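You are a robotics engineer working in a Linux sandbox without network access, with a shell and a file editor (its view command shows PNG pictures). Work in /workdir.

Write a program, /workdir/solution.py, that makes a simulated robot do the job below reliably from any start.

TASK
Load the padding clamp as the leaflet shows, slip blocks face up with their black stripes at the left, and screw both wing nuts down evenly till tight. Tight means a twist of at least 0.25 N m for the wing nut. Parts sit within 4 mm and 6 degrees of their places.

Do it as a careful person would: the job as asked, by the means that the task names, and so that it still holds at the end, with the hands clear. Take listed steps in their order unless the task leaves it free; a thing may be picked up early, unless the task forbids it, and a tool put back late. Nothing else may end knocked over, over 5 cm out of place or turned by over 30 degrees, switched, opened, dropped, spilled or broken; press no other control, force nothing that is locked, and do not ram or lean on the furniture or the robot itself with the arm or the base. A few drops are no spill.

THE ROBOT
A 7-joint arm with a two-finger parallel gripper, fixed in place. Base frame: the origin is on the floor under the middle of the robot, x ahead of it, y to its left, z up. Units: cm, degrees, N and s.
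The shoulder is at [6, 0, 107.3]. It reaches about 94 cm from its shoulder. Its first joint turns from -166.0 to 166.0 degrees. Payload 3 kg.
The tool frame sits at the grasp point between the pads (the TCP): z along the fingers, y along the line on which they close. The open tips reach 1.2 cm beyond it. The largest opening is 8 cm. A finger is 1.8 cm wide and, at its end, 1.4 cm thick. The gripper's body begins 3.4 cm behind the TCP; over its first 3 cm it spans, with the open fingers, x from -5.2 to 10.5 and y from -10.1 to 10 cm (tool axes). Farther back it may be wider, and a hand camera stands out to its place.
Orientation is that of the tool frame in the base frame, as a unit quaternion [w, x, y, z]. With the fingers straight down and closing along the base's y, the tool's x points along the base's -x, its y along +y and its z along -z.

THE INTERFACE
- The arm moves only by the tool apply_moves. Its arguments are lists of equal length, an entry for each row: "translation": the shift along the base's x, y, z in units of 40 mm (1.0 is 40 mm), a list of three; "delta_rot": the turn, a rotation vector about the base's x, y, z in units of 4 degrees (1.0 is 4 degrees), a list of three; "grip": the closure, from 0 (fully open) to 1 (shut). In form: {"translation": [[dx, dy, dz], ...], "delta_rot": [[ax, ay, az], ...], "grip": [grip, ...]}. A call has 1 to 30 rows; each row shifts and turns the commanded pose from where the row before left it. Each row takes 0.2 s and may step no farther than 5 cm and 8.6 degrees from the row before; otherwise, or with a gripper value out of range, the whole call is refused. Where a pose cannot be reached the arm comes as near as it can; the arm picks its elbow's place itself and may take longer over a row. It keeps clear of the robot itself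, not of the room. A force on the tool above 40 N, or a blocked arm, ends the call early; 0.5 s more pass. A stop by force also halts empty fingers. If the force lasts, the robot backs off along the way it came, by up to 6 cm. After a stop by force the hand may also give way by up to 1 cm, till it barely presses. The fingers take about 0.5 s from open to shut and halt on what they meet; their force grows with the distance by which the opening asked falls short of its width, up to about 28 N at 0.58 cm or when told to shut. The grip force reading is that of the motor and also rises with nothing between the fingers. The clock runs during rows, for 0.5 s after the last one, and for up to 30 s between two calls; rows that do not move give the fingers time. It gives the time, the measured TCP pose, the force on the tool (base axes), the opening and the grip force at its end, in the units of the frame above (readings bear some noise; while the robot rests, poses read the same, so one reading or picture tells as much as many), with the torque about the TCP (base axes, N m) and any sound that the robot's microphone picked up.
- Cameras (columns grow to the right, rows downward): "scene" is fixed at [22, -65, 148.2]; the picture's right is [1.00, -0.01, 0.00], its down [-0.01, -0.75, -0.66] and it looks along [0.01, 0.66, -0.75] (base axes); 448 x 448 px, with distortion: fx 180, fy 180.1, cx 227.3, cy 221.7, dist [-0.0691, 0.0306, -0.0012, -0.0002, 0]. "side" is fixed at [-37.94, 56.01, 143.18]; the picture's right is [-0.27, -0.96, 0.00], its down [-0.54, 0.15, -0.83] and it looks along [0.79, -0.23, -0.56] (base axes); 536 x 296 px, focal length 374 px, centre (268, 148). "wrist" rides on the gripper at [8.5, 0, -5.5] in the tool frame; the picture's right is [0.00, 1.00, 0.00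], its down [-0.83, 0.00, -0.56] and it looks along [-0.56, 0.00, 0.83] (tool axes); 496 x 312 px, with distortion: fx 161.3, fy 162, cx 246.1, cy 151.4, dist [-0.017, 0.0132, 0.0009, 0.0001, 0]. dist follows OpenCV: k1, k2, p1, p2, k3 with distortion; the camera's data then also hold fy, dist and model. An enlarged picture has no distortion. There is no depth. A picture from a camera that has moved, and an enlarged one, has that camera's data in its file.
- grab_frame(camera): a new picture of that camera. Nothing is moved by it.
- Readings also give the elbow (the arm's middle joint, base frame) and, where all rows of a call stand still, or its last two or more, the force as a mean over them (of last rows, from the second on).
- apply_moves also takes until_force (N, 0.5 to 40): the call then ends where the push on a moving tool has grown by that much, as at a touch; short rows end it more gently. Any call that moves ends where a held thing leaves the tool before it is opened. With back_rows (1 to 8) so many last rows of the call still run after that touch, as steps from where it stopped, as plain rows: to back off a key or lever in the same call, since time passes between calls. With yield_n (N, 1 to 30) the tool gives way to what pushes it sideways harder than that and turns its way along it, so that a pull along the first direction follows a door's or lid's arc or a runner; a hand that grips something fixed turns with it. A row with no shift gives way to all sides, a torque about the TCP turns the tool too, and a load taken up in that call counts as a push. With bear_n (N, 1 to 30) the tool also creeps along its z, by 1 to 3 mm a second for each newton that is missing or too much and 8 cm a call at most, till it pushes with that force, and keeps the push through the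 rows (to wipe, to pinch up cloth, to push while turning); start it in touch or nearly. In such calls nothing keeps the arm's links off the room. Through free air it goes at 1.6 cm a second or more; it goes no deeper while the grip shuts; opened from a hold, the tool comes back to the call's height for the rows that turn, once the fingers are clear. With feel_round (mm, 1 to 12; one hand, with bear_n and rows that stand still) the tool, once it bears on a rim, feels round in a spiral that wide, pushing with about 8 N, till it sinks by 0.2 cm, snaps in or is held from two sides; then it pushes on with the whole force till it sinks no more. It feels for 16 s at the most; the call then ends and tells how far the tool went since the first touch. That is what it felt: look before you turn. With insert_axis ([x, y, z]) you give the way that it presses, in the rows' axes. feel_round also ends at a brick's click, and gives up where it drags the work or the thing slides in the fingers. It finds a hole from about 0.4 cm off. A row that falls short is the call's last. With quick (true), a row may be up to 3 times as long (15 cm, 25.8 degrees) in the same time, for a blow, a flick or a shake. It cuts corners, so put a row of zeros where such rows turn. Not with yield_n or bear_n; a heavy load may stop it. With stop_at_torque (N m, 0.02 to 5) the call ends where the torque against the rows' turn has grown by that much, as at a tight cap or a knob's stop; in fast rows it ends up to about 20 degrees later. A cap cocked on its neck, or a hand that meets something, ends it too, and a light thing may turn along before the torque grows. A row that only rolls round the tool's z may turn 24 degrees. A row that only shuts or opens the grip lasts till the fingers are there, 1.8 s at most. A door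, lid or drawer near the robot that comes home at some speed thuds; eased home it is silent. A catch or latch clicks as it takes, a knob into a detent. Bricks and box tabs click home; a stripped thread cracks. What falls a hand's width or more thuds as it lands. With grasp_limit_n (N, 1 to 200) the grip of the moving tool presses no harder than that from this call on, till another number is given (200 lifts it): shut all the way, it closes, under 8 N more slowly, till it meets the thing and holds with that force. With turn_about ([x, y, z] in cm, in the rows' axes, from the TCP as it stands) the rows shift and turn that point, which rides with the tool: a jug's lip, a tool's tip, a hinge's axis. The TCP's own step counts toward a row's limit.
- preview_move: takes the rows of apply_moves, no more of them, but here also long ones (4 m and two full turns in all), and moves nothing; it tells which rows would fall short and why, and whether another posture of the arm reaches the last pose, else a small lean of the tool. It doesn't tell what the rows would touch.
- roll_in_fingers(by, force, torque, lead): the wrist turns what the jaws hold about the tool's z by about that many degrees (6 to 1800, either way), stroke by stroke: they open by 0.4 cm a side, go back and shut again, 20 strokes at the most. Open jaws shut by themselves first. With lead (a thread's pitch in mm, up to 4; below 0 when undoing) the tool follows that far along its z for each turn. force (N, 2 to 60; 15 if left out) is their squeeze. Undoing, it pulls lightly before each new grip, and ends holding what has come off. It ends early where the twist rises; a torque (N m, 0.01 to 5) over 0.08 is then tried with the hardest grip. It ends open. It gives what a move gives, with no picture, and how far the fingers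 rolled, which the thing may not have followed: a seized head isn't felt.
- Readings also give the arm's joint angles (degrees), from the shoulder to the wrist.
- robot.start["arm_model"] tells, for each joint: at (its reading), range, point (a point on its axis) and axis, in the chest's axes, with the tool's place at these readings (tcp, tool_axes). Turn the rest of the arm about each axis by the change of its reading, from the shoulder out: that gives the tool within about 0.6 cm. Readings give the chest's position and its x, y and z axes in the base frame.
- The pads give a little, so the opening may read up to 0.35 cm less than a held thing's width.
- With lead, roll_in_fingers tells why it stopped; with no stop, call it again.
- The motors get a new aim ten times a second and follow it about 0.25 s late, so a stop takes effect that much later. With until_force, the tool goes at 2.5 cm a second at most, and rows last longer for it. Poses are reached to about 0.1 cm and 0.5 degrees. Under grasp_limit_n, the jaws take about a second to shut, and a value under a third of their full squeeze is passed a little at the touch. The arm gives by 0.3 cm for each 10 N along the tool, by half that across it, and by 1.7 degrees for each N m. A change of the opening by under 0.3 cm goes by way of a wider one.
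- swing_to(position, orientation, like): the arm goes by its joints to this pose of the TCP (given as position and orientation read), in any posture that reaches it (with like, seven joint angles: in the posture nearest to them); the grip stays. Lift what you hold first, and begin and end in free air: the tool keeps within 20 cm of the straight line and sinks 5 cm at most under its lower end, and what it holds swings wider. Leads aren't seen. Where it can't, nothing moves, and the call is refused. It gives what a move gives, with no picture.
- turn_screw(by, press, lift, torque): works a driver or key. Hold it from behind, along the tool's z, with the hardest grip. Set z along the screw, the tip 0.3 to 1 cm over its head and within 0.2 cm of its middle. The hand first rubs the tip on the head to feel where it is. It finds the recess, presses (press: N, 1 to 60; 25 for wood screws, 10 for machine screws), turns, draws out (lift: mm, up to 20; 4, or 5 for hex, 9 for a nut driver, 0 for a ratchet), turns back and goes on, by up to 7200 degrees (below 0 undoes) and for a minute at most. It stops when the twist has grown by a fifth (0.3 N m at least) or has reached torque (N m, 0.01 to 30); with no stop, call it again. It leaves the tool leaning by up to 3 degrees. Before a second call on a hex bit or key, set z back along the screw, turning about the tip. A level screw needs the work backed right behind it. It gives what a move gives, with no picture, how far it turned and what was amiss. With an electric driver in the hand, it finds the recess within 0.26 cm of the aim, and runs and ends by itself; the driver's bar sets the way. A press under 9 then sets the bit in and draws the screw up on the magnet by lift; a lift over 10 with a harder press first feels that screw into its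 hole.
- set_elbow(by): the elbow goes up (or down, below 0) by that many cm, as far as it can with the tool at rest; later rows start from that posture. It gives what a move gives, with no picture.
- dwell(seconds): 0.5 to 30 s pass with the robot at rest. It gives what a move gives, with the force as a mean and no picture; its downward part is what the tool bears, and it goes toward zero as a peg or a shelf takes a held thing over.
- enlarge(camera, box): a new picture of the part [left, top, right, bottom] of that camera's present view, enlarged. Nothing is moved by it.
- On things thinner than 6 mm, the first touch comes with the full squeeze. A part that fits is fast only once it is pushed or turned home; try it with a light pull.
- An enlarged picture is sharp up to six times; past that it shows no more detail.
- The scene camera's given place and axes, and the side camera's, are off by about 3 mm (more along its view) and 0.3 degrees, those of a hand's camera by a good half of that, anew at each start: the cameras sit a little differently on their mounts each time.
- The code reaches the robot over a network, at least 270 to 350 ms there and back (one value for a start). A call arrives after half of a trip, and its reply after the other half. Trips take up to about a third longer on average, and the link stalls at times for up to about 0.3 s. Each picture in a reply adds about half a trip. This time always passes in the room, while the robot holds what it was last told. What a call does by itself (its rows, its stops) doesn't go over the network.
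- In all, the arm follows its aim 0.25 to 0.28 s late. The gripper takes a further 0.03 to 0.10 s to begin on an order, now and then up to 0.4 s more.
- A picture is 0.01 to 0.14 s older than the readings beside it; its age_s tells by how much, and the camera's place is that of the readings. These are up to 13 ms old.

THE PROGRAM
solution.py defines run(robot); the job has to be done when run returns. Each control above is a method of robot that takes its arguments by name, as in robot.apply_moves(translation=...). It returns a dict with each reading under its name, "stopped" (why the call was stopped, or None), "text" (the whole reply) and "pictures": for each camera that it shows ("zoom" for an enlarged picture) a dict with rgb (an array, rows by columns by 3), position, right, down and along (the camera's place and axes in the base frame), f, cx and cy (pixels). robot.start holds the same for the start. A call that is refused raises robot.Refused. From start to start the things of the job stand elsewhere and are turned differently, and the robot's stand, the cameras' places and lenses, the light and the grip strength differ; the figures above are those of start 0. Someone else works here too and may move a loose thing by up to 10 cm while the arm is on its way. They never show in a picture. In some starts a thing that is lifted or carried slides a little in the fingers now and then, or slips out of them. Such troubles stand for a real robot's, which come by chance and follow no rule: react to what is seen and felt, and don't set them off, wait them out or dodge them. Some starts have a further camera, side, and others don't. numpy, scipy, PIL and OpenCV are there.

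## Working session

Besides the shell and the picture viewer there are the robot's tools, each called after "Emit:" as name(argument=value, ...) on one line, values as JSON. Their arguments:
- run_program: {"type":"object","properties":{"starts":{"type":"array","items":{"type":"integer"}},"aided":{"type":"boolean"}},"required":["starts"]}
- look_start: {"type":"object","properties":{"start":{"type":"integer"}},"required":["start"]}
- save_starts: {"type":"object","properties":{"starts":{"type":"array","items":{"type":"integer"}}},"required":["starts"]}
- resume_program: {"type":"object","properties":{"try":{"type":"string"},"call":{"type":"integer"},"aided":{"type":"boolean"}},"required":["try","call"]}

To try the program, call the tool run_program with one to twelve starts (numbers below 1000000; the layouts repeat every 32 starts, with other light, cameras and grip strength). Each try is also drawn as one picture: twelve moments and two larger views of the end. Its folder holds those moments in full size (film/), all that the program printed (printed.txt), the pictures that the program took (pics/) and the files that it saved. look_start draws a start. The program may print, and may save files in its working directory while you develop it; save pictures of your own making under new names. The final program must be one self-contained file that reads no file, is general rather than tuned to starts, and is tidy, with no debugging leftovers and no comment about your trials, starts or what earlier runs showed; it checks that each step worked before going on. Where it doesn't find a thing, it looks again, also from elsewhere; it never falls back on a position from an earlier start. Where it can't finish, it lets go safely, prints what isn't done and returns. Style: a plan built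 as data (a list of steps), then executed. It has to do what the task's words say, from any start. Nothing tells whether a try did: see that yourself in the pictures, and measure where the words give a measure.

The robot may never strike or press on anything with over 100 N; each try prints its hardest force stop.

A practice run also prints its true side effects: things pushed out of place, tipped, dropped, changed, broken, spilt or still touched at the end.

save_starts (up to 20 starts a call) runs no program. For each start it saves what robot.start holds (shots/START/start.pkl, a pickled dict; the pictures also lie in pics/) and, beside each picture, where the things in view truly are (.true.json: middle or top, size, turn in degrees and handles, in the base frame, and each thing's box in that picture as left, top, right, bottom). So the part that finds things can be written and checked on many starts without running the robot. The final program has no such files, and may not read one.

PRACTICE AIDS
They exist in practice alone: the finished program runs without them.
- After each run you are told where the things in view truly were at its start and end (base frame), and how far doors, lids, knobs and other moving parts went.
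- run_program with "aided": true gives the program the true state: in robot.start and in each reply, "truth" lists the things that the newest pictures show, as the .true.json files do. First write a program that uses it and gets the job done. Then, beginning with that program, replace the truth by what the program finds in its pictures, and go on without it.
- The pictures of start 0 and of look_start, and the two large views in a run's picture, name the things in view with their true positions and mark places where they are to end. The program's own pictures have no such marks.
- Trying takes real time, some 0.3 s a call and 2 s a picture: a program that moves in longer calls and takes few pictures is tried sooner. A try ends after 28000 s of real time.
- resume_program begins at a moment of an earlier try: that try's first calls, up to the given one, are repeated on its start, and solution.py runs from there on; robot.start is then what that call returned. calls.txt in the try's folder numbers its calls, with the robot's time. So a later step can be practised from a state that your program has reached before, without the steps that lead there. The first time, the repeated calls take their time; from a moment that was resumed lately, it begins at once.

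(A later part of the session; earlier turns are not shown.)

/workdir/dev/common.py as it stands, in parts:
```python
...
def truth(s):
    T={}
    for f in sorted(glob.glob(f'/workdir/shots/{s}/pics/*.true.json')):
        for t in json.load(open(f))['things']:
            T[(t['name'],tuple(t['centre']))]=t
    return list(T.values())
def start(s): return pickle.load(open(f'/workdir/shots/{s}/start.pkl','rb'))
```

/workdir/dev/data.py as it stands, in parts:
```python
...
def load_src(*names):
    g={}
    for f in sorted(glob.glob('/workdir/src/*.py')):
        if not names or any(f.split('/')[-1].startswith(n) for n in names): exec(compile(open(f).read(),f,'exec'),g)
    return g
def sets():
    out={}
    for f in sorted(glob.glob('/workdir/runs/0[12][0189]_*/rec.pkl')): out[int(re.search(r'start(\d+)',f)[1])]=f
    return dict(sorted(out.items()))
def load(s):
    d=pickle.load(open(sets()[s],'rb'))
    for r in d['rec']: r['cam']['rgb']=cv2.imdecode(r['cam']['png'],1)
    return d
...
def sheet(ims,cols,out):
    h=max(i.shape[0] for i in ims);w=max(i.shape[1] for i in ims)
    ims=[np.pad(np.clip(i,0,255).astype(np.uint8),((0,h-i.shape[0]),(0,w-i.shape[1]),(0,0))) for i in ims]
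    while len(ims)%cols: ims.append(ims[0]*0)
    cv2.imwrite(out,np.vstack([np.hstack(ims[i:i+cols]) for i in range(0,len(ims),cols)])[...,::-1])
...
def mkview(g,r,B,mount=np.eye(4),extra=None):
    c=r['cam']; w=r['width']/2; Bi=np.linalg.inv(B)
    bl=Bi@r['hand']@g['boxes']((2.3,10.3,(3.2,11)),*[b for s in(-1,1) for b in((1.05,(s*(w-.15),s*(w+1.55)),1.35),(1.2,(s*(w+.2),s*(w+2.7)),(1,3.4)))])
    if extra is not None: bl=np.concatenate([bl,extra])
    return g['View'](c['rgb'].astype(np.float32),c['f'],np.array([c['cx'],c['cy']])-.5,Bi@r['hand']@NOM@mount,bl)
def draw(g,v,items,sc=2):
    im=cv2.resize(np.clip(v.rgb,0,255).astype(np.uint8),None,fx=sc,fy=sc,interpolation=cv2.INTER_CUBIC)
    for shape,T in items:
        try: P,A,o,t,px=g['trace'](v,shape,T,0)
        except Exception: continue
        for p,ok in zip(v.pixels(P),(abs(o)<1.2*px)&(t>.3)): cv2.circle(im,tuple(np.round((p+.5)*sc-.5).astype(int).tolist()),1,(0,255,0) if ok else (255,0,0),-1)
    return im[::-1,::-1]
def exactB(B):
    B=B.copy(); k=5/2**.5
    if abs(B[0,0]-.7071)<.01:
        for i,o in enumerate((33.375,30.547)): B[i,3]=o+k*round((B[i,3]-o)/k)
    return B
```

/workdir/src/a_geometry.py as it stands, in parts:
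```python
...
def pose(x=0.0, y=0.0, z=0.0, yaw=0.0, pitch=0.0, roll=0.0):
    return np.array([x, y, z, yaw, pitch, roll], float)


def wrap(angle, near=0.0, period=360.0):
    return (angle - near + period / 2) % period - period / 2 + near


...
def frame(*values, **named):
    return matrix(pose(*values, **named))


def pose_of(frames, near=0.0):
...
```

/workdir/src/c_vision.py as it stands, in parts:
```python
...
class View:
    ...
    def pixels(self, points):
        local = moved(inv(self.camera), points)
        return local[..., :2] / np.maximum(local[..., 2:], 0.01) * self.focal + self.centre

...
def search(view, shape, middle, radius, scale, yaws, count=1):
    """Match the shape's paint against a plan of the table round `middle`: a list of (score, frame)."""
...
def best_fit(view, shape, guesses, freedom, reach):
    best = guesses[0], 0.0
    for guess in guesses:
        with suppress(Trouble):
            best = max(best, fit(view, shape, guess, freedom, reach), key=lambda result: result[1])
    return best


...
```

View /workdir/start0/pics/000_scene.png

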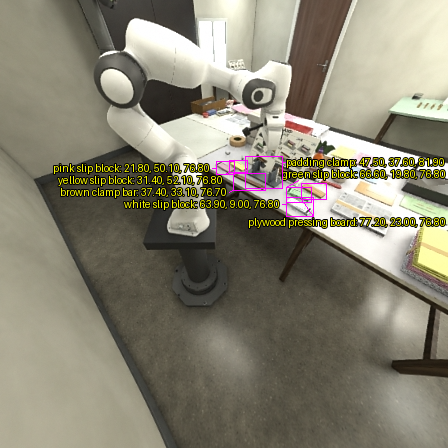

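```bash
cd /workdir && ls runs | head -60; cat dev/common.py dev/lib1.py; head -c 1500 dev/tab.txt; ls shots/0 shots/0/pics; cat runs/015_start0/solution.py | tail -40
```

```text
002_start1
004_start0
005_start1
006_start1
007_start1
008_start0
009_start0
010_start0
011_start0
012_start0
013_start0
014_start0
015_start0
016_start0
017_start1
018_start6
019_start0
019_start1
019_start10
019_start11
019_start2
019_start3
019_start38
019_start4
019_start5
019_start7
019_start8
019_start9
020_start12
020_start13
020_start14
020_start15
020_start16
020_start17
020_start18
020_start19
020_start20
020_start21
020_start22
020_start23
021_start24
021_start25
021_start26
021_start27
021_start28
021_start29
021_start30
021_start31
022_start19
023_start19
024_start10
import json,pickle,glob,numpy as np
def truth(s):
    T={}
    for f in sorted(glob.glob(f'/workdir/shots/{s}/pics/*.true.json')):
        for t in json.load(open(f))['things']:
            T[(t['name'],tuple(t['centre']))]=t
    return list(T.values())
def start(s): return pickle.load(open(f'/workdir/shots/{s}/start.pkl','rb'))
import numpy as np, pickle
from scipy.spatial.transform import Rotation as Rot
Z=np.array([0,0,1.])
def q2R(q): return Rot.from_quat([q[1],q[2],q[3],q[0]]).as_matrix()
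def down(yaw,pitch=0):
    return Rot.from_euler('z',yaw,degrees=True).as_matrix()@Rot.from_euler('y',pitch,degrees=True).as_matrix()@np.diag([-1.,1,-1])
def ax(a): a=np.radians(a);return np.array([np.cos(a),np.sin(a),0])
def wrap(a,c=0): return (a-c+180)%360-180+c
def proj(c,P):
    d=np.asarray(P,float)-np.array(c['position']); x=d@np.array(c['right']); y=d@np.array(c['down']); z=d@np.array(c['along']); x=x/z;y=y/z
    return np.stack([c['cx']+c['f']*x,c['cy']+c.get('fy',c['f'])*y],-1)
def zoom_at(robot,cam,c,P,rad):
    P=np.array(P,float); uv=proj(c,P); z=(P-np.array(c['position']))@np.array(c['along']); r=c['f']*rad/z
    h,w=c['rgb'].shape[:2]
    return robot.enlarge(camera=cam,box=[max(0,uv[0]-r*w/h),max(0,uv[1]-r),min(w,uv[0]+r*w/h),min(h,uv[1]+r)])
class Arm:
    def __init__(s,robot):
        s.r=robot; s.l=robot.start if 'position' in robot.start else robot.dwell(seconds=.5); s.g=0 if s.l['finger_force']<3 else 1; s.q=False
        s.yaw=0; s.sync(s.l); s.yaw=wrap(s.yaw,s.l['joint angles'][0]-s.l['joint angles'][6])
    def sync(s,l):
        s.l=l; s.p=np.array(l['position']); s.R=q2R(l['orientation']); y=s.R[:,1]; s.yaw=wrap(np.degrees(np.arctan2(y[1],y[0]))-90,s.yaw); s.pitch=np.degrees(np.arcsin(s.R[2,0]))
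    def show(s,tag=''):
        l=s.l; print(tag[-8:] if 0 else tag.split()[0],l['position'],'y%.1f p%.1f r%.1f'%(s.yaw,s.pitch,np.degrees(s.R[2,1])),(l['stopped'] or '')[:60],'F',l['wrist_force'],'T',l['ft_torque'],'w',l['gripper_width'],l['finger_force'],'j7',l['joint angles'][6],l['time_s'],{k:v for k,v in l.items() if not k.startswith('stopped') and k not in ('stopped','text','time_s','position','orientation','wrist_force','ft_torque','gripper_width','finger_force','joint angles','elbow',"joints allow a turn about the tool's z of",'chest position','chest axes','truth','pictures')} or '')
    def go(s,p=None,yaw=None,pitch=None,g=None,step=3.5,rstep=8,still=0,**kw):
        pure=yaw is None and pitch is None
        p=s.p if p is None else np.array(p,float); yaw=s.yaw if yaw is None else yaw; pitch=s.pitch if pitch is None else pitch; g=s.g if g is None else g
        n=int(max(1,np.ceil(np.linalg.norm(p-s.p)/step),np.ceil(np.hypot(yaw-s.yaw,pitch-s.pitch)/rstep)))
        Rs=[s.R]+[down(s.yaw+(yaw-s.yaw)*i/n,s.pitch+(pitch-s.pitch)*i/n) for i in range(1,n+1)]
        tr=[list((p-s.p)/n/4)]*n+[[0,0,0]]*still; ro=[list(Rot.from_matrix(b@a.T).as_rotvec(degrees=True)/4) for a,b in zip(Rs,Rs[1:])]+[[0,0,0]]*still
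        y0=s.yaw
        if pure: ro=[[0,0,0]]*len(ro)
        for k in range(0,len(tr),30):
            l=s.r.apply_moves(translation=tr[k:k+30],delta_rot=ro[k:k+30],grip=[g]*len(tr[k:k+30]),**kw)
            if l['stopped']: break
        s.g=g; s.yaw=yaw if not l['stopped'] else (yaw+y0)/2; s.sync(l); s.show('go %s ->'%np.round(p,2)); return l
    def grip(s,w,**kw):
        s.g=1-w/8; s.sync(s.r.apply_moves(translation=[[0,0,0]]*3,delta_rot=[[0,0,0]]*3,grip=[s.g]*3,**kw)); s.show('grip')
--- 0 tcp [39.9, 9.67, 111.33] [0.0, 0.0, 1.0, 0.0] chest [-0.01, 0.0, 107.29] ['scene', 'wrist', 'side'] scene [ 22.  -65.  148.2] 180.0 (448, 448, 3) wrist f 161.3 (312, 496, 3)
  clamp [47.5, 37.6, 81.9] -45.0 [24.0, 9.0, 11.8] [76.0, 87.8]
    yellow slip bl [31.4, 52.1, 76.8] [-21.6  -1.1] -5.0 [14.0, 5.4, 1.6] 0 r=58
    pink slip bloc [21.8, 50.1, 76.8] [-27.   -9.3] -2.0 [14.0, 5.4, 1.6] 0 r=53
    white slip blo [63.9, 9.0, 76.8] [31.8 -8.6] 177.0 [14.0, 5.4, 1.6] 0 r=59
    green slip blo [66.6, 19.8, 76.8] [26.1  0.9] 11.0 [14.0, 5.4, 1.6] 0 r=64
    plywood pressi [77.2, 23.0, 76.8] [31.3 10.7] -7.0 [14.0, 5.4, 1.6] 0 r=75
    brown clamp ba [37.4, 33.1, 76.7] [ -4.  -10.3] 5.0 [23.2, 2.8, 1.4] 0 r=46
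    wing nut       [35.6, 62.6, 77.0] [-26.1   9.3] 144.0 [4.2, 1.8, 2.1] 0 r=69
    wing nut       [24.3, 70.2, 77.0] [-39.5   6.6] -147.0 [4.2, 1.8, 2.1] 0 r=73
--- 1 tcp [44.03, 18.63, 103.83] [0.0, 0.0, 1.0, 0.0] chest [-0.01, -0.01, 107.29] ['scene', 'wrist', 'side'] scene [  5.   50.  132.2] 230.3 (448, 448, 3) wrist f 161.3 (312, 496, 3)
  clamp [47.5, 44.7, 81.9] -45.0 [24.0, 9.0, 11.8] [76.0, 87.8]
    yellow slip bl [28.4, 60.6, 76.8] [-24.7  -2.3] 10.0 [14.0, 5.4, 1.6] 0 r=65
    pink slip bloc [24.4, 50.7, 76.8] [-20.6 -12.1] 12.0 [14.0, 5.4, 1.6] 0 r=54
    white slip blo [63.2, 14.3, 76.8] [ 32.6 -10.4] -20.0 [14.0, 5.4, 1.6] 0 r=59
    green slip blo [65.6, 25.4, 76.8] [26.4 -0.8] -177.0 [14.0, 5.4, 1.6] 0 r=65
    plywood pressi [80.3, 30.5, 76.8] [33shots/0:
pics
start.pkl

shots/0/pics:
000_scene.json
000_scene.png
000_scene.true.json
000_side.json
000_side.png
000_side.true.json
000_wrist.json
000_wrist.png
000_wrist.true.json
    def show(s,tag=''):
        l=s.l; print(tag[-8:] if 0 else tag.split()[0],l['position'],'y%.1f p%.1f r%.1f'%(s.yaw,s.pitch,np.degrees(s.R[2,1])),(l['stopped'] or '')[:60],'F',l['wrist_force'],'T',l['ft_torque'],'w',l['gripper_width'],l['finger_force'],'j7',l['joint angles'][6],l['time_s'],{k:v for k,v in l.items() if not k.startswith('stopped') and k not in ('stopped','text','time_s','position','orientation','wrist_force','ft_torque','gripper_width','finger_force','joint angles','elbow',"joints allow a turn about the tool's z of",'chest position','chest axes','truth','pictures')} or '')
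    def go(s,p=None,yaw=None,pitch=None,g=None,step=3.5,rstep=8,still=0,**kw):
        pure=yaw is None and pitch is None
        p=s.p if p is None else np.array(p,float); yaw=s.yaw if yaw is None else yaw; pitch=s.pitch if pitch is None else pitch; g=s.g if g is None else g
        n=int(max(1,np.ceil(np.linalg.norm(p-s.p)/step),np.ceil(np.hypot(yaw-s.yaw,pitch-s.pitch)/rstep)))
        Rs=[s.R]+[down(s.yaw+(yaw-s.yaw)*i/n,s.pitch+(pitch-s.pitch)*i/n) for i in range(1,n+1)]
        tr=[list((p-s.p)/n/4)]*n+[[0,0,0]]*still; ro=[list(Rot.from_matrix(b@a.T).as_rotvec(degrees=True)/4) for a,b in zip(Rs,Rs[1:])]+[[0,0,0]]*still
        y0=s.yaw
        if pure: ro=[[0,0,0]]*len(ro)
        for k in range(0,len(tr),30):
            l=s.r.apply_moves(translation=tr[k:k+30],delta_rot=ro[k:k+30],grip=[g]*len(tr[k:k+30]),**kw)
            if l['stopped']: break
        s.g=g; s.yaw=yaw if not l['stopped'] else (yaw+y0)/2; s.sync(l); s.show('go %s ->'%np.round(p,2)); return l
    def grip(s,w,**kw):
        s.g=1-w/8; s.sync(s.r.apply_moves(translation=[[0,0,0]]*3,delta_rot=[[0,0,0]]*3,grip=[s.g]*3,**kw)); s.show('grip')
def run(robot):
    a=Arm(robot); a.show=lambda t:None
    def nuts():
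        r=robot.enlarge(camera='wrist',box=[166,130,326,250]); return [(t['centre'][2],t['yaw'],t['tilt']) for t in r['truth'] if t['name'] in('wing nut','brown clamp bar')]
    cy=-45; C=np.array([47.5,37.6,76]); u=ax(cy);v=ax(cy+90)
    st={-1:[104,11.26],1:[68,11.26]}
    def P(*x): print(*x,file=open('log.txt','a'))
    def take(side):
        y,z=st[side]; H=C+side*9.8*u+(z+1.65)*Z; y=(y-65)%180+65
        if np.linalg.norm(a.p-H)>2: a.go(a.p*[1,1,0]+92*Z); a.go(H+3*Z,y,0)
        a.go(H,y,0); a.grip(0); return H
    for side in (1,-1):
        for k in range(8):
            H=take(side); y=a.yaw
            l=a.go(a.p-.0625*Z,yaw=y-180,pitch=0,rstep=8,stop_at_torque=.1); st[side]=[a.yaw,st[side][1]-.125*(y-a.yaw)/360]
            P(side,round(y-a.yaw),a.p,(l['stopped'] or '')[:200],l['wrist_force'],l['ft_torque'],l['gripper_width'],nuts()); a.grip(5.6)
            if l['stopped']: break
    for side,lim in ((-1,.45),(1,.45),(-1,3)):
        take(side); y=a.yaw
        for k in range(22):
            l=robot.apply_moves(translation=[[0,0,0]]*5,delta_rot=[[0,0,-1]]*2+[[0,0,0]]*3,grip=[1]*5); a.sync(l)
            P(side,round(y-a.yaw,1),l['ft_torque'][2],l['gripper_width'],l.get('sound',''),[k for k in l if 'hear' in k or 'sound' in k],nuts() if k%3==0 else '')
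            if l['ft_torque'][2]>lim or l['gripper_width']<3.5: break
        st[side][0]=a.yaw; a.grip(5.6)
```

```bash
cd /workdir/dev && cat > v1.py <<'E'
from data import *
ims=[]
for s in (3,11):
    d=load(s)
    ims+=[r['cam']['rgb'][::-1,::-1] for r in d['rec'] if r['tag']=='over']
    ims+=[r['cam']['rgb'][::-1,::-1] for r in d['rec'] if r['tag']=='clamp'][1:4]
sheet(ims,3,'m1.png')
E
python v1.py; python - <<'E'
import sys; sys.path.insert(0,'/workdir/dev')
from common import *
import numpy as np
for s in range(32):
    T=truth(s); names=[t['name'] for t in T]
    print(s,sum('slip block' in n for n in names),sum('wing nut'==n for n in names),'padding clamp' in names,'leaflet' in names,'brown clamp bar' in names,'plywood pressing board' in names,end=' | ')
print(sorted({t['name'] for s in range(32) for t in truth(s)}))
E
```

```text
0 4 2 True False True True | 1 4 2 True True True True | 2 4 2 True True True True | 3 4 2 True True True True | 4 4 2 True True True True | 5 4 2 True True True True | 6 4 2 False False True True | 7 4 2 True False True True | 8 4 2 False False True True | 9 4 2 True True True True | 10 4 2 True False True True | 11 4 2 False False True True | 12 4 2 False False True True | 13 4 2 True True True True | 14 4 2 True True True True | 15 4 2 True True True True | 16 4 2 True True True True | 17 4 2 True False True True | 18 4 2 True False True True | 19 4 2 False False True True | 20 4 2 True True True True | 21 4 2 True True True True | 22 4 2 False False True True | 23 4 2 True True True True | 24 4 2 True True True True | 25 4 2 True False True True | 26 4 2 True True True True | 27 4 2 False False True True | 28 4 2 False False True True | 29 4 2 True True True True | 30 4 2 True False True True | 31 4 2 True True True True | ['brown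 clamp bar', 'green slip block', 'leaflet', 'padding clamp', 'paste brush', 'pink slip block', 'plywood pressing board', 'red wrapped booklet pack', 'white slip block', 'wing nut', 'yellow slip block']
```

View /workdir/dev/m1.png

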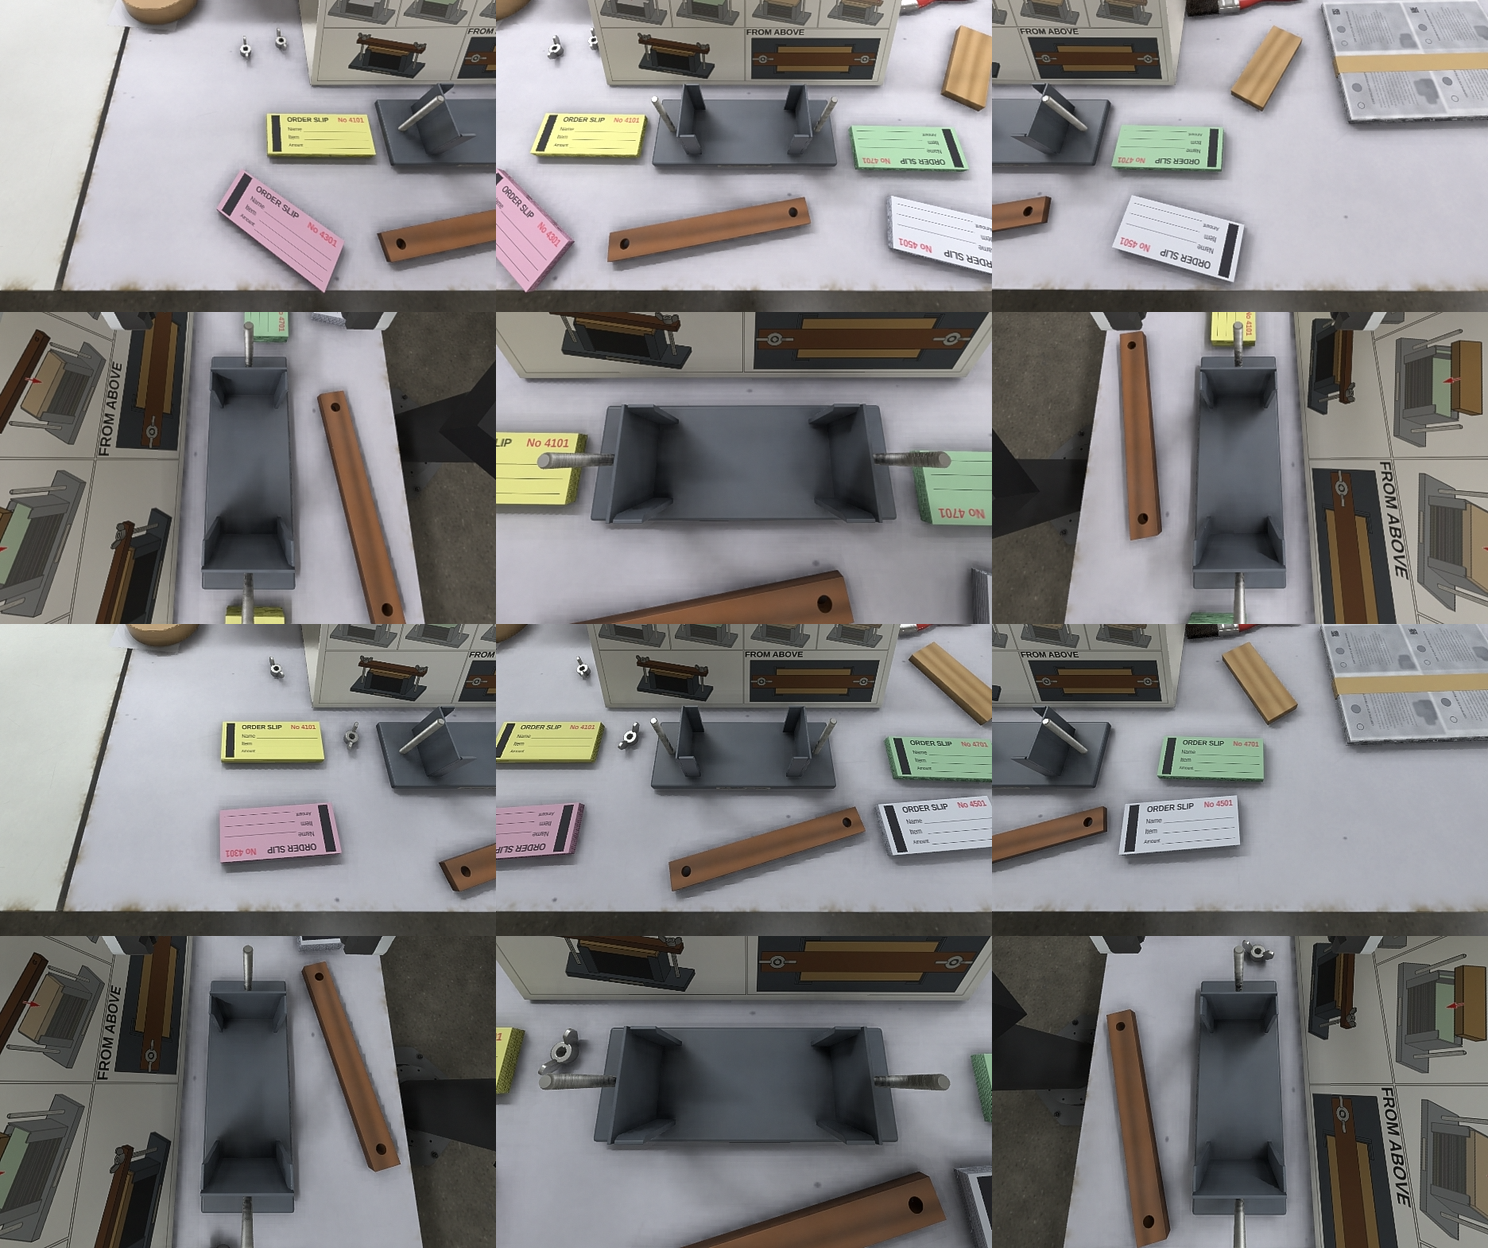

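```bash
cd /workdir && cut -c1-210 runs/015_start0/log.txt | head -60; echo; sed -n '/^def run/,$p' runs/016_start0/solution.py; cut -c1-200 runs/016_start0/log.txt | head -70
```

```text
1 180 [54.44 30.66 88.9 ]  [0.8, 3.4, -0.4] [0.15, 0.28, -0.05] 4.13 [(86.3, -45.0, 0), (88.3, 14.0, 0), (88.2, -22.0, 0)]
1 180 [54.45 30.67 88.9 ]  [0.6, -0.5, -0.7] [-0.01, 0.04, -0.03] 4.11 [(86.3, -45.0, 0), (88.3, 14.0, 0), (88.2, 158.0, 0)]
1 180 [54.44 30.66 88.63]  [0.6, 0.9, -2.5] [0.0, -0.01, -0.04] 4.11 [(86.3, -45.0, 0), (88.3, 14.0, 0), (88.1, -22.0, 0)]
1 180 [54.43 30.67 88.62]  [-0.4, 0.2, 0.7] [0.07, 0.0, -0.05] 4.1 [(86.3, -45.0, 0), (88.3, 14.0, 0), (88.0, 158.0, 0)]
1 180 [54.42 30.63 88.63]  [0.3, -1.0, -3.0] [0.0, 0.06, -0.02] 4.14 [(86.4, -45.0, 1), (88.3, 14.0, 0), (88.0, -22.0, 0)]
1 37 [54.44 30.64 88.71] stopped in row 6: the torque grew by the amount asked; the commanded pose is now the measured one [1.4, 0.4, 0.3] [-0.01, 0.03, 0.01] 4.09 [(86.4, -45.0, 1), (88.3, 14.0, 0), (88.0, -59
-1 180 [40.56 44.46 88.89]  [0.0, -3.6, 0.1] [0.02, 0.03, 0.04] 4.13 [(86.3, -45.0, 1), (88.2, -166.0, 0), (88.0, -55.0, 0)]
-1 180 [40.58 44.36 88.89]  [-0.9, -6.7, 0.0] [0.04, -0.03, -0.02] 4.12 [(86.3, -45.0, 1), (88.2, 14.0, 0), (88.0, -38.0, 0)]
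-1 180 [40.69 44.35 88.9 ]  [-2.2, -13.1, 1.4] [-0.04, 0.1, 0.05] 4.13 [(86.3, -45.0, 1), (88.1, -165.0, 0), (88.0, -38.0, 0)]
-1 76 [40.96 44.76 88.74] stopped in row 11: the torque grew by the amount asked; the commanded pose is now the measured one [-0.4, 0.0, -0.5] [0.03, 0.0, -0.04] 4.1 [(86.3, -45.0, 0), (88.1, 118.0, 0), (88.0, 
-1 7.7 -0.01 4.12  [] [(86.3, -45.0, 0), (88.1, 110.0, 0), (88.0, -38.0, 0)]
-1 15.5 -0.06 4.12  [] 
-1 23.8 -0.04 4.12  [] 
-1 31.8 -0.06 4.12  [] [(86.3, -45.0, 0), (88.1, 86.0, 0), (88.0, -38.0, 0)]
-1 39.6 0.0 4.12  [] 
-1 47.9 -0.04 4.12  [] 
-1 55.9 -0.02 4.12  [] [(86.3, -45.0, 0), (88.1, 62.0, 0), (88.0, -38.0, 0)]
-1 63.8 0.01 4.12  [] 
-1 71.8 0.01 4.12  [] 
-1 79.6 0.0 4.12  [] [(86.3, -45.0, 0), (88.0, 38.0, 0), (88.0, -38.0, 0)]
-1 87.7 0.0 4.12  [] 
-1 95.8 0.01 4.12  [] 
-1 104.1 -0.04 4.12  [] [(86.3, -45.0, 0), (88.0, 14.0, 0), (88.0, -38.0, 0)]
-1 111.8 -0.02 4.12  [] 
-1 120.0 0.01 4.12  [] 
-1 127.7 0.06 4.12  [] [(86.3, -45.0, 0), (88.0, -10.0, 0), (88.0, -38.0, 0)]
-1 135.8 0.02 4.12  [] 
-1 143.5 0.07 4.12  [] 
-1 151.6 0.04 4.12  [] [(86.2, -45.0, 0), (88.0, -34.0, 0), (88.0, -38.0, 0)]
-1 159.7 0.06 4.12  [] 
-1 167.9 0.04 4.12  [] 
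-1 175.7 0.08 4.12  [] [(86.2, -45.0, 0), (88.0, -58.0, 0), (88.0, -38.0, 0)]
1 8.0 -0.1 1.7  [] [(86.2, -45.0, 0), (88.0, -58.0, 0), (88.0, -12.0, 0)]
-1 8.3 0.03 4.11  [] [(86.2, -45.0, 0), (88.0, -66.0, 0), (88.0, -12.0, 0)]
-1 15.9 0.05 4.11  [] 
-1 23.9 0.09 4.11  [] 
-1 32.2 0.01 4.11  [] [(86.2, -45.0, 0), (88.0, -90.0, 0), (88.0, -12.0, 0)]
-1 40.0 0.01 4.11  [] 
-1 47.8 0.11 4.11  [] 
-1 56.2 0.07 4.11  [] [(86.2, -45.0, 0), (88.0, -113.0, 0), (88.0, -12.0, 0)]
-1 64.1 0.09 4.11  [] 
-1 72.1 0.12 4.11  [] 
-1 79.8 0.07 4.11  [] [(86.2, -45.0, 0), (88.0, -137.0, 0), (88.0, -12.0, 0)]
-1 88.0 0.04 4.11  [] 
-1 96.0 0.11 4.11  [] 
-1 103.9 0.03 4.11  [] [(86.2, -45.0, 0), (88.0, -161.0, 0), (88.0, -12.0, 0)]
-1 111.9 0.13 4.11  [] 
-1 119.7 0.23 4.12  [] 
-1 128.1 -0.03 4.05  [] [(86.2, -45.0, 0), (88.0, -172.0, 0), (88.0, -12.0, 0)]
-1 136.4 -0.14 3.93  [] 
-1 144.3 -0.1 1.65  [] 

def run(robot):
    a=Arm(robot); a.show=lambda t:None
    def nuts():
        r=robot.enlarge(camera='wrist',box=[186,150,306,240]); return [(t['centre'][2],t['yaw']) for t in r['truth'] if t['name'] in('wing nut','brown clamp bar')]
    cy=-45; C=np.array([47.5,37.6,76]); u=ax(cy);v=ax(cy+90)
    st={-1:[215,10.95],1:[168,10.95]}
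    def P(*x): print(*x,file=open('log.txt','a'))
    def take(side):
        y,z=st[side]; H=C+side*9.8*u+(z+1.55)*Z; y=(y-55)%180+55
        if np.linalg.norm(a.p-H)>2: a.go(a.p*[1,1,0]+92*Z); a.go(H+3*Z,y,0)
        a.go(H,y,0); a.go(H+.2*Z); a.go(H); a.grip(1.9); P(a.p,a.l['gripper_width'],a.l['finger_force']); return H
    for side,lim in ((-1,.35),(1,.45),(-1,.6),(1,1.5)):
        take(side); y=a.yaw
        for k in range(22):
            l=robot.apply_moves(translation=[[0,0,0]]*4,delta_rot=[[0,0,-1]]*2+[[0,0,0]]*2,grip=[a.g]*4); a.sync(l)
            T=[l['ft_torque'][2]]+[robot.dwell(seconds=.5)['ft_torque'][2] for _ in range(3)]
            P(side,round(y-a.yaw),T,l['mean force'],l['gripper_width'],l['finger_force'],[(k,l[k]) for k in l if 'hear' in k or 'sound' in k] or '',nuts() if k%3==0 else '')
            if np.mean(T)>lim: break
        st[side][0]=a.yaw+25; a.go(yaw=a.yaw+15,pitch=0); a.grip(5.6); P(nuts())
[40.57 44.49 88.55] 1.94 0.2
-1 8 [0.01, 0.01, -0.01, 0.0] [-0.11, 0.07, 0.07] 1.96 0.1  [(86.2, -45.0), (88.0, -145.0), (88.0, -12.0)]
-1 16 [-0.01, 0.0, 0.0, 0.01] [-0.31, -0.05, 0.3] 1.96 0.1  
-1 24 [-0.02, 0.01, 0.02, 0.0] [0.01, 0.17, 0.31] 1.96 0.0  
-1 32 [0.01, -0.01, 0.02, -0.05] [0.4, -0.07, 0.18] 1.96 0.2  [(86.2, -45.0), (88.0, -145.0), (88.0, -12.0)]
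-1 40 [0.01, 0.01, -0.01, 0.01] [-0.59, 0.05, 0.02] 1.95 0.1  
-1 48 [0.14, 0.11, 0.13, 0.08] [0.36, -0.53, 0.18] 2.03 5.5  
-1 55 [0.12, 0.15, 0.09, 0.11] [-0.54, 0.22, -0.08] 1.99 4.8  [(86.2, -45.0), (88.0, -160.0), (88.0, -12.0)]
-1 63 [0.2, 0.17, 0.11, 0.13] [0.63, -0.45, 0.15] 1.98 4.7  
-1 71 [0.48, 0.45, 0.47, 0.45] [-0.17, -0.08, 0.26] 2.17 11.5  
[(86.2, -45.0), (88.0, -172.0), (88.0, -12.0)]
[54.4  30.7  88.59] 1.87 0.1
1 8 [0.03, -0.03, -0.02, 0.01] [-0.27, 0.18, 0.09] 1.87 0.0  [(86.2, -45.0), (88.0, -172.0), (88.0, -12.0)]
1 16 [-0.03, 0.02, 0.0, -0.01] [0.25, -0.28, 0.17] 1.87 0.1  
1 24 [-0.02, 0.01, 0.02, 0.04] [-0.18, 0.06, -0.02] 1.87 0.0  
1 32 [0.0, 0.03, -0.02, -0.04] [0.43, 0.41, -0.03] 1.92 0.5  [(86.2, -45.0), (88.0, -172.0), (88.0, -12.0)]
1 40 [0.11, 0.09, 0.07, 0.06] [-0.2, 1.45, -0.07] 2.01 3.1  
1 47 [0.18, 0.14, 0.12, 0.15] [0.23, 4.28, -0.07] 2.03 4.7  
1 56 [0.17, 0.2, 0.12, 0.15] [-0.2, 4.15, -0.01] 2.09 4.6  [(86.2, -45.0), (88.0, -172.0), (88.0, -27.0)]
1 64 [0.23, 0.27, 0.17, 0.16] [0.66, 4.33, -0.25] 2.05 7.9  
1 72 [0.25, 0.18, 0.19, 0.18] [-0.34, 4.52, -0.16] 2.02 6.8  
1 79 [0.23, 0.15, 0.17, 0.17] [3.27, 3.7, -0.21] 2.02 6.9  [(86.2, -45.0), (88.0, -172.0), (88.0, -51.0)]
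1 87 [0.28, 0.18, 0.19, 0.14] [1.69, 2.92, 0.16] 2.01 6.3  
1 95 [0.28, 0.23, 0.2, 0.2] [2.85, 2.32, -0.17] 2.04 7.7  
1 103 [0.32, 0.25, 0.22, 0.16] [2.46, 3.04, -0.09] 2.03 6.8  [(86.2, -45.0), (88.0, -172.0), (88.0, -75.0)]
1 111 [0.29, 0.27, 0.26, 0.18] [2.25, 1.88, 0.03] 2.07 8.2  
1 119 [0.36, 0.29, 0.22, 0.27] [3.96, 2.22, -0.04] 2.05 7.8  
1 127 [0.35, 0.28, 0.22, 0.23] [2.5, 2.31, -0.04] 2.09 8.6  [(86.2, -45.0), (88.0, -172.0), (88.0, -98.0)]
1 135 [0.42, 0.33, 0.3, 0.26] [3.32, 1.6, 0.18] 2.07 8.7  
1 143 [0.43, 0.3, 0.27, 0.31] [0.91, 0.91, -0.03] 2.13 10.3  
1 151 [0.43, 0.39, 0.3, 0.3] [0.06, -3.04, 0.51] 2.16 9.8  [(86.2, -45.0), (88.0, -172.0), (87.9, -121.0)]
1 159 [0.49, 0.42, 0.36, 0.32] [0.5, -0.52, 0.39] 2.14 10.1  
1 167 [0.53, 0.42, 0.38, 0.3] [3.9, 0.34, 0.05] 2.16 10.7  
1 175 [0.57, 0.43, 0.4, 0.34] [0.3, -0.65, 0.19] 2.15 10.6  [(86.2, -45.0), (88.0, -172.0), (87.9, -144.0)]
[(86.2, -45.0), (88.0, -172.0), (87.9, -144.0)]
[40.58 44.52 88.54] 1.88 0.0
-1 8 [-0.02, 0.03, -0.03, 0.02] [-0.18, 0.15, 0.37] 1.88 0.1  [(86.2, -45.0), (88.0, -172.0), (87.9, -144.0)]
-1 16 [-0.03, 0.0, 0.0, -0.01] [0.13, -0.01, -0.01] 1.88 0.2  
-1 24 [0.26, 0.25, 0.28, 0.3] [-0.13, 0.31, 0.22] 2.11 8.8  
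-1 29 [1.36, 1.27, 1.26, 1.27] [0.81, -1.13, 0.27] 2.41 21.4  [(86.2, -45.0), (88.0, -172.0), (87.9, -144.0)]
[(86.2, -45.0), (88.0, -172.0), (87.9, -144.0)]
[54.39 30.73 88.48] 1.87 0.1
1 8 [0.01, 0.03, 0.01, 0.01] [0.11, -0.28, -0.2] 1.87 0.0  [(86.2, -45.0), (88.0, -172.0), (87.9, -144.0)]
1 16 [0.01, 0.01, 0.05, 0.0] [0.73, -1.2, -0.48] 1.88 0.1  
1 23 [0.24, 0.23, 0.19, 0.23] [2.77, -0.69, -0.11] 2.07 7.3  
1 31 [0.55, 0.47, 0.43, 0.45] [3.5, -3.4, 0.58] 2.18 14.6  [(86.2, -45.0), (88.0, -172.0), (87.9, -150.0)]
1 38 [0.63, 0.5, 0.44, 0.44] [0.88, -1.51, 0.45] 2.16 14.2  
1 47 [0.68, 0.5, 0.44, 0.47] [0.35, -0.29, 0.38] 2.17 13.9  
1 54 [0.71, 0.55, 0.51, 0.45] [0.16, -0.65, 0.43] 2.19 14.6  [(86.2, -45.0), (88.0, -172.0), (87.9, -174.0)]
1 63 [0.7, 0.55, 0.54, 0.5] [-0.02, 0.17, 0.24] 2.23 15.0  
1 70 [0.8, 0.56, 0.53, 0.54] [0.79, -0.87, 0.38] 2.23 15.6  
1 78 [0.82, 0.61, 0.54, 0.61] [0.24, 0.33, 0.35] 2.24 15.7  [(86.2, -45.0), (88.0, -172.0), (87.9, 164.0)]
1 85 [1.86, 1.62, 1.45, 1.53] [-2.19, -1.84, 0.95] 2.62 28.4  
[(86.2, -45.0), (88.0, -172.0), (87.9, 164.0)]
```

```bash
cd /workdir/dev && cat > t8.py <<'E'
import os; os.environ['OMP_NUM_THREADS']='1'; os.environ['OPENBLAS_NUM_THREADS']='1'
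from data import *
import time,sys,collections,multiprocessing
cv2.setNumThreads(1)
g=load_src('a','b','c'); globals().update({k:v for k,v in g.items() if k[0]!='_'}); np.set_printoptions(precision=2,suppress=True,linewidth=200)
cal=pickle.load(open('cal.pkl','rb'))
SH={**{k+' slip block':v for k,v in BLOCKS.items()},'plywood pressing board':BOARD,'brown clamp bar':BAR}
if len(sys.argv)>1: SH={k:v for k,v in SH.items() if any(a in k for a in sys.argv[1:])}
def one(s):
    R=[];F=[];ims=[]
    d=load(s); B,M=cal[s]; B=exactB(d['B'])
    tr=lambda t: inv(B)@frame(*t['centre'][:2],76,t['yaw'])
    L=tr([t for t in d['truth'] if t['name']=='leaflet'][0])@frame(y=-16.83)
    for r,u in zip([r for r in d['rec'] if r['tag']=='over'],(-31,0,31)):
        bl=np.concatenate([CLAMP.solids,L@LEAFLET.solids]); v=mkview(g,r,B,M,bl)
        for name,sh in SH.items():
            t=[tr(t) for t in r['truth'] if t['name']==name][0]
            tw=[frame(yaw=y) for y in(0,-4,4)]+([frame(-11.6,yaw=180+y) for y in(0,)] if sh.period==360 else [])
            C=search(v,sh,[u,3,0],33,2.5,np.arange(0,sh.period,6),2)
            G=[P@w for sc,P in C if sc>.5 for w in tw]
            near=abs(t[0,3]-u)<15.5
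            if not G:
                if near: print('miss',s,name,C[0][0])
                continue
            P,q0=best_fit(v,sh,G,pose(2,2,0,10),.9)
            e=pose_of(inv(t)@P); e[3]=wrap(e[3],0,sh.period)
            if norm(e[:2])<1 and abs(e[3])<8:
                if not near: continue
                zs=[mkview(g,z,B,M,bl) for z in d['rec'] if z['tag']==name]; z=min(zs,key=lambda z:norm(z.pixels(t[:3,3])-[248,156]))
                Q,q=best_fit(z,sh,[P],pose(2,2,0,10),.5); e0=norm(e[:2])
                e=pose_of(inv(t)@Q); e[3]=wrap(e[3],0,sh.period); R.append((name,[C[0][0],q0,e0,q,*e[[0,1,3]]]))
                if norm(e[:2])>.2 or abs(e[3])>1.2: print(s,name,q0,q,e[[0,1,3]]); ims.append(draw(g,z,[(sh,Q)],1))
            else:
                F.append((name,(round(float(q0),2),round(float(C[0][0]),2),s,round(float(norm(e[:2]))))))
                if near: print('wrong',s,name,q0,e[[0,1,3]])
    return R,F,ims
if __name__=='__main__':
    out=multiprocessing.Pool(2).map(one,[s for s in sets() if s not in(19,25)])
    for k in SH:
        a=np.array([x for o in out for n,x in o[0] if n==k]); print(k,len(a),'\n min',a.min(0),'max',a.max(0),'\n mean',a.mean(0),'std',a.std(0),'\n false',sorted([x for o in out for n,x in o[1] if n==k])[::-1][:4])
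    ims=[i for o in out for i in o[2]]
    if ims: sheet(ims[:12],3,'m1.png')
E
time python t8.py white board bar; python - <<'E'
import pickle
s=pickle.load(open('/workdir/shots/0/start.pkl','rb')); print(s['arm_model']); print([k for k in s]); print({k:v for k,v in s['pictures']['wrist'].items() if k!='rgb'})
import numpy as np
print({(tuple(np.round(d['chest position'])),d['pictures']['wrist']['rgb'].shape,d['pictures']['wrist']['f']) for d in (pickle.load(open(f'/workdir/shots/{i}/start.pkl','rb')) for i in range(32))})
E
```

```text
wrong 11 white slip block 0.37978878339418704 [26.26 13.38 91.67]
29 plywood pressing board 0.8144342743665444 0.6272482926934141 [-0.53 -0.17  0.56]
white slip block 18 
 min [ 0.72  0.87  0.03  0.89 -0.09 -0.05 -0.75] max [0.81 0.99 0.12 0.99 0.12 0.11 0.58] 
 mean [ 0.75  0.97  0.08  0.95  0.    0.02 -0.06] std [0.03 0.03 0.03 0.03 0.06 0.05 0.35] 
 false [(0.47, 0.58, 10, 27), (0.45, 0.63, 15, 49), (0.45, 0.59, 16, 24), (0.43, 0.59, 5, 28)]
plywood pressing board 20 
 min [ 0.63  0.81  0.02  0.6  -0.53 -0.39 -0.79] max [0.93 0.99 0.56 0.98 0.55 0.09 0.88] 
 mean [ 0.81  0.91  0.13  0.8  -0.01 -0.02  0.04] std [0.08 0.07 0.16 0.13 0.19 0.11 0.4 ] 
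 false [(0.79, 0.52, 20, 56), (0.77, 0.52, 23, 42), (0.76, 0.52, 24, 56), (0.74, 0.51, 27, 58)]
brown clamp bar 20 
 min [ 0.8   0.89  0.03  0.71 -0.1  -0.07 -0.75] max [0.93 0.98 0.13 0.97 0.1  0.06 0.49] 
 mean [ 0.87  0.94  0.07  0.86  0.   -0.   -0.01] std [0.04 0.03 0.03 0.08 0.06 0.04 0.36] 
 false [(0.69, 0.73, 16, 2), (0.63, 0.51, 5, 7), (0.57, 0.63, 18, 3), (0.55, 0.65, 23, 3)]
{'at': [14.71, -37.03, 1.06, 147.16, 0.68, 69.87, 15.32], 'range': [[-164.0, 164.0], [-99.0, 99.0], [-164.0, 164.0], [6.0, 174.0], [-164.0, 164.0], [-33.0, 179.0], [-209.0, 119.0]], 'point': [[6.0, 0.0, 0.0], [6.0, 0.0, 0.0], [-12.41, -4.83, 25.23], [-6.08, -3.01, 30.19], [31.41, 7.36, 24.72], [31.41, 7.36, 24.72], [39.89, 9.69, 14.02]], 'axis': [[0.0, 0.0, 1.0], [-0.2539, 0.9672, 0.0], [-0.5825, -0.1529, 0.7983], [-0.2682, 0.9633, -0.0112], [0.9055, 0.2481, -0.3442], [-0.2643, 0.9644, 0.0], [0.0, 0.0, -1.0]], 'slides': [False, False, False, False, False, False, False], 'tcp': [39.89, 9.69, 4.02], 'tool_axes': [[-1.0, -0.0001, 0.0], [-0.0001, 1.0, 0.0], [0.0, 0.0, -1.0]]}
['stopped', 'text', 'time_s', 'position', 'orientation', 'wrist_force', 'ft_torque', 'gripper_width', 'finger_force', 'joint angles', 'elbow', 'chest position', 'chest axes', 'pictures', 'arm_model']
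{'position': array([ 31.42,   9.74, 116.8 ]), 'right': array([9.e-04, 1.e+00, 8.e-04]), 'down': array([ 0.8267, -0.0012,  0.5626]), 'along': array([ 5.626e-01,  1.000e-04, -8.267e-01]), 'f': 161.3, 'cx': 246.1, 'cy': 151.4, 'fy': 162.0, 'dist': array([-0.017 ,  0.0132,  0.0009,  0.0001,  0.    ]), 'model': 'radial', 'age_s': 0.103}
{((np.float64(-0.0), np.float64(0.0), np.float64(107.0)), (312, 496, 3), 161.3)}
real	1m6.236s
user	1m59.348s
sys	0m0.409s
```

```bash
cd /workdir/dev && cat > v2.py <<'E'
from t8 import *
ims=[]
for s in (29,3,5,8,10,12,14,15):
    d=load(s); B,M=cal[s]; B=exactB(d['B']); tr=lambda t: inv(B)@frame(*t['centre'][:2],76,t['yaw'])
    z=[z for z in d['rec'] if 'board' in z['tag']][0]; t=[tr(t) for t in z['truth'] if 'pressing' in t['name']][0]
    ims.append(draw(g,mkview(g,z,B,M),[(BOARD,t)],1))
s=11;d=load(s); B,M=cal[s]; B=exactB(d['B']); r=[r for r in d['rec'] if r['tag']=='over'][2]; v=mkview(g,r,B,M)
t=[inv(B)@frame(*t['centre'][:2],76,t['yaw']) for t in r['truth'] if 'white' in t['name']][0]
for sc,P in search(v,BLOCKS['white'],[31,3,0],33,2.5,np.arange(0,360,6),5): print(sc,pose_of(inv(t)@P), fit(v,BLOCKS['white'],P@frame(-11.6,yaw=180),pose(2,2,0,10),.9)[1])
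ims.append(draw(g,v,[(BLOCKS['white'],t)],1))
sheet(ims,3,'m1.png')
E
python v2.py
```

```text
0.7298413 [ 26.71   2.13   0.   -88.    -0.     0.  ] 0.37978878339418704
0.71586996 [ 29.51   1.94   0.   -94.    -0.     0.  ] 0.3121803903490236
0.7085026 [-0.27  0.41  0.   -4.   -0.    0.  ] 0.35215302310659996
0.70618755 [  23.92    2.33    0.   -100.     -0.      0.  ] 0.3675152369825732
0.6453576 [  2.14  23.5    0.   -94.    -0.     0.  ] 0.36898530226177806
```

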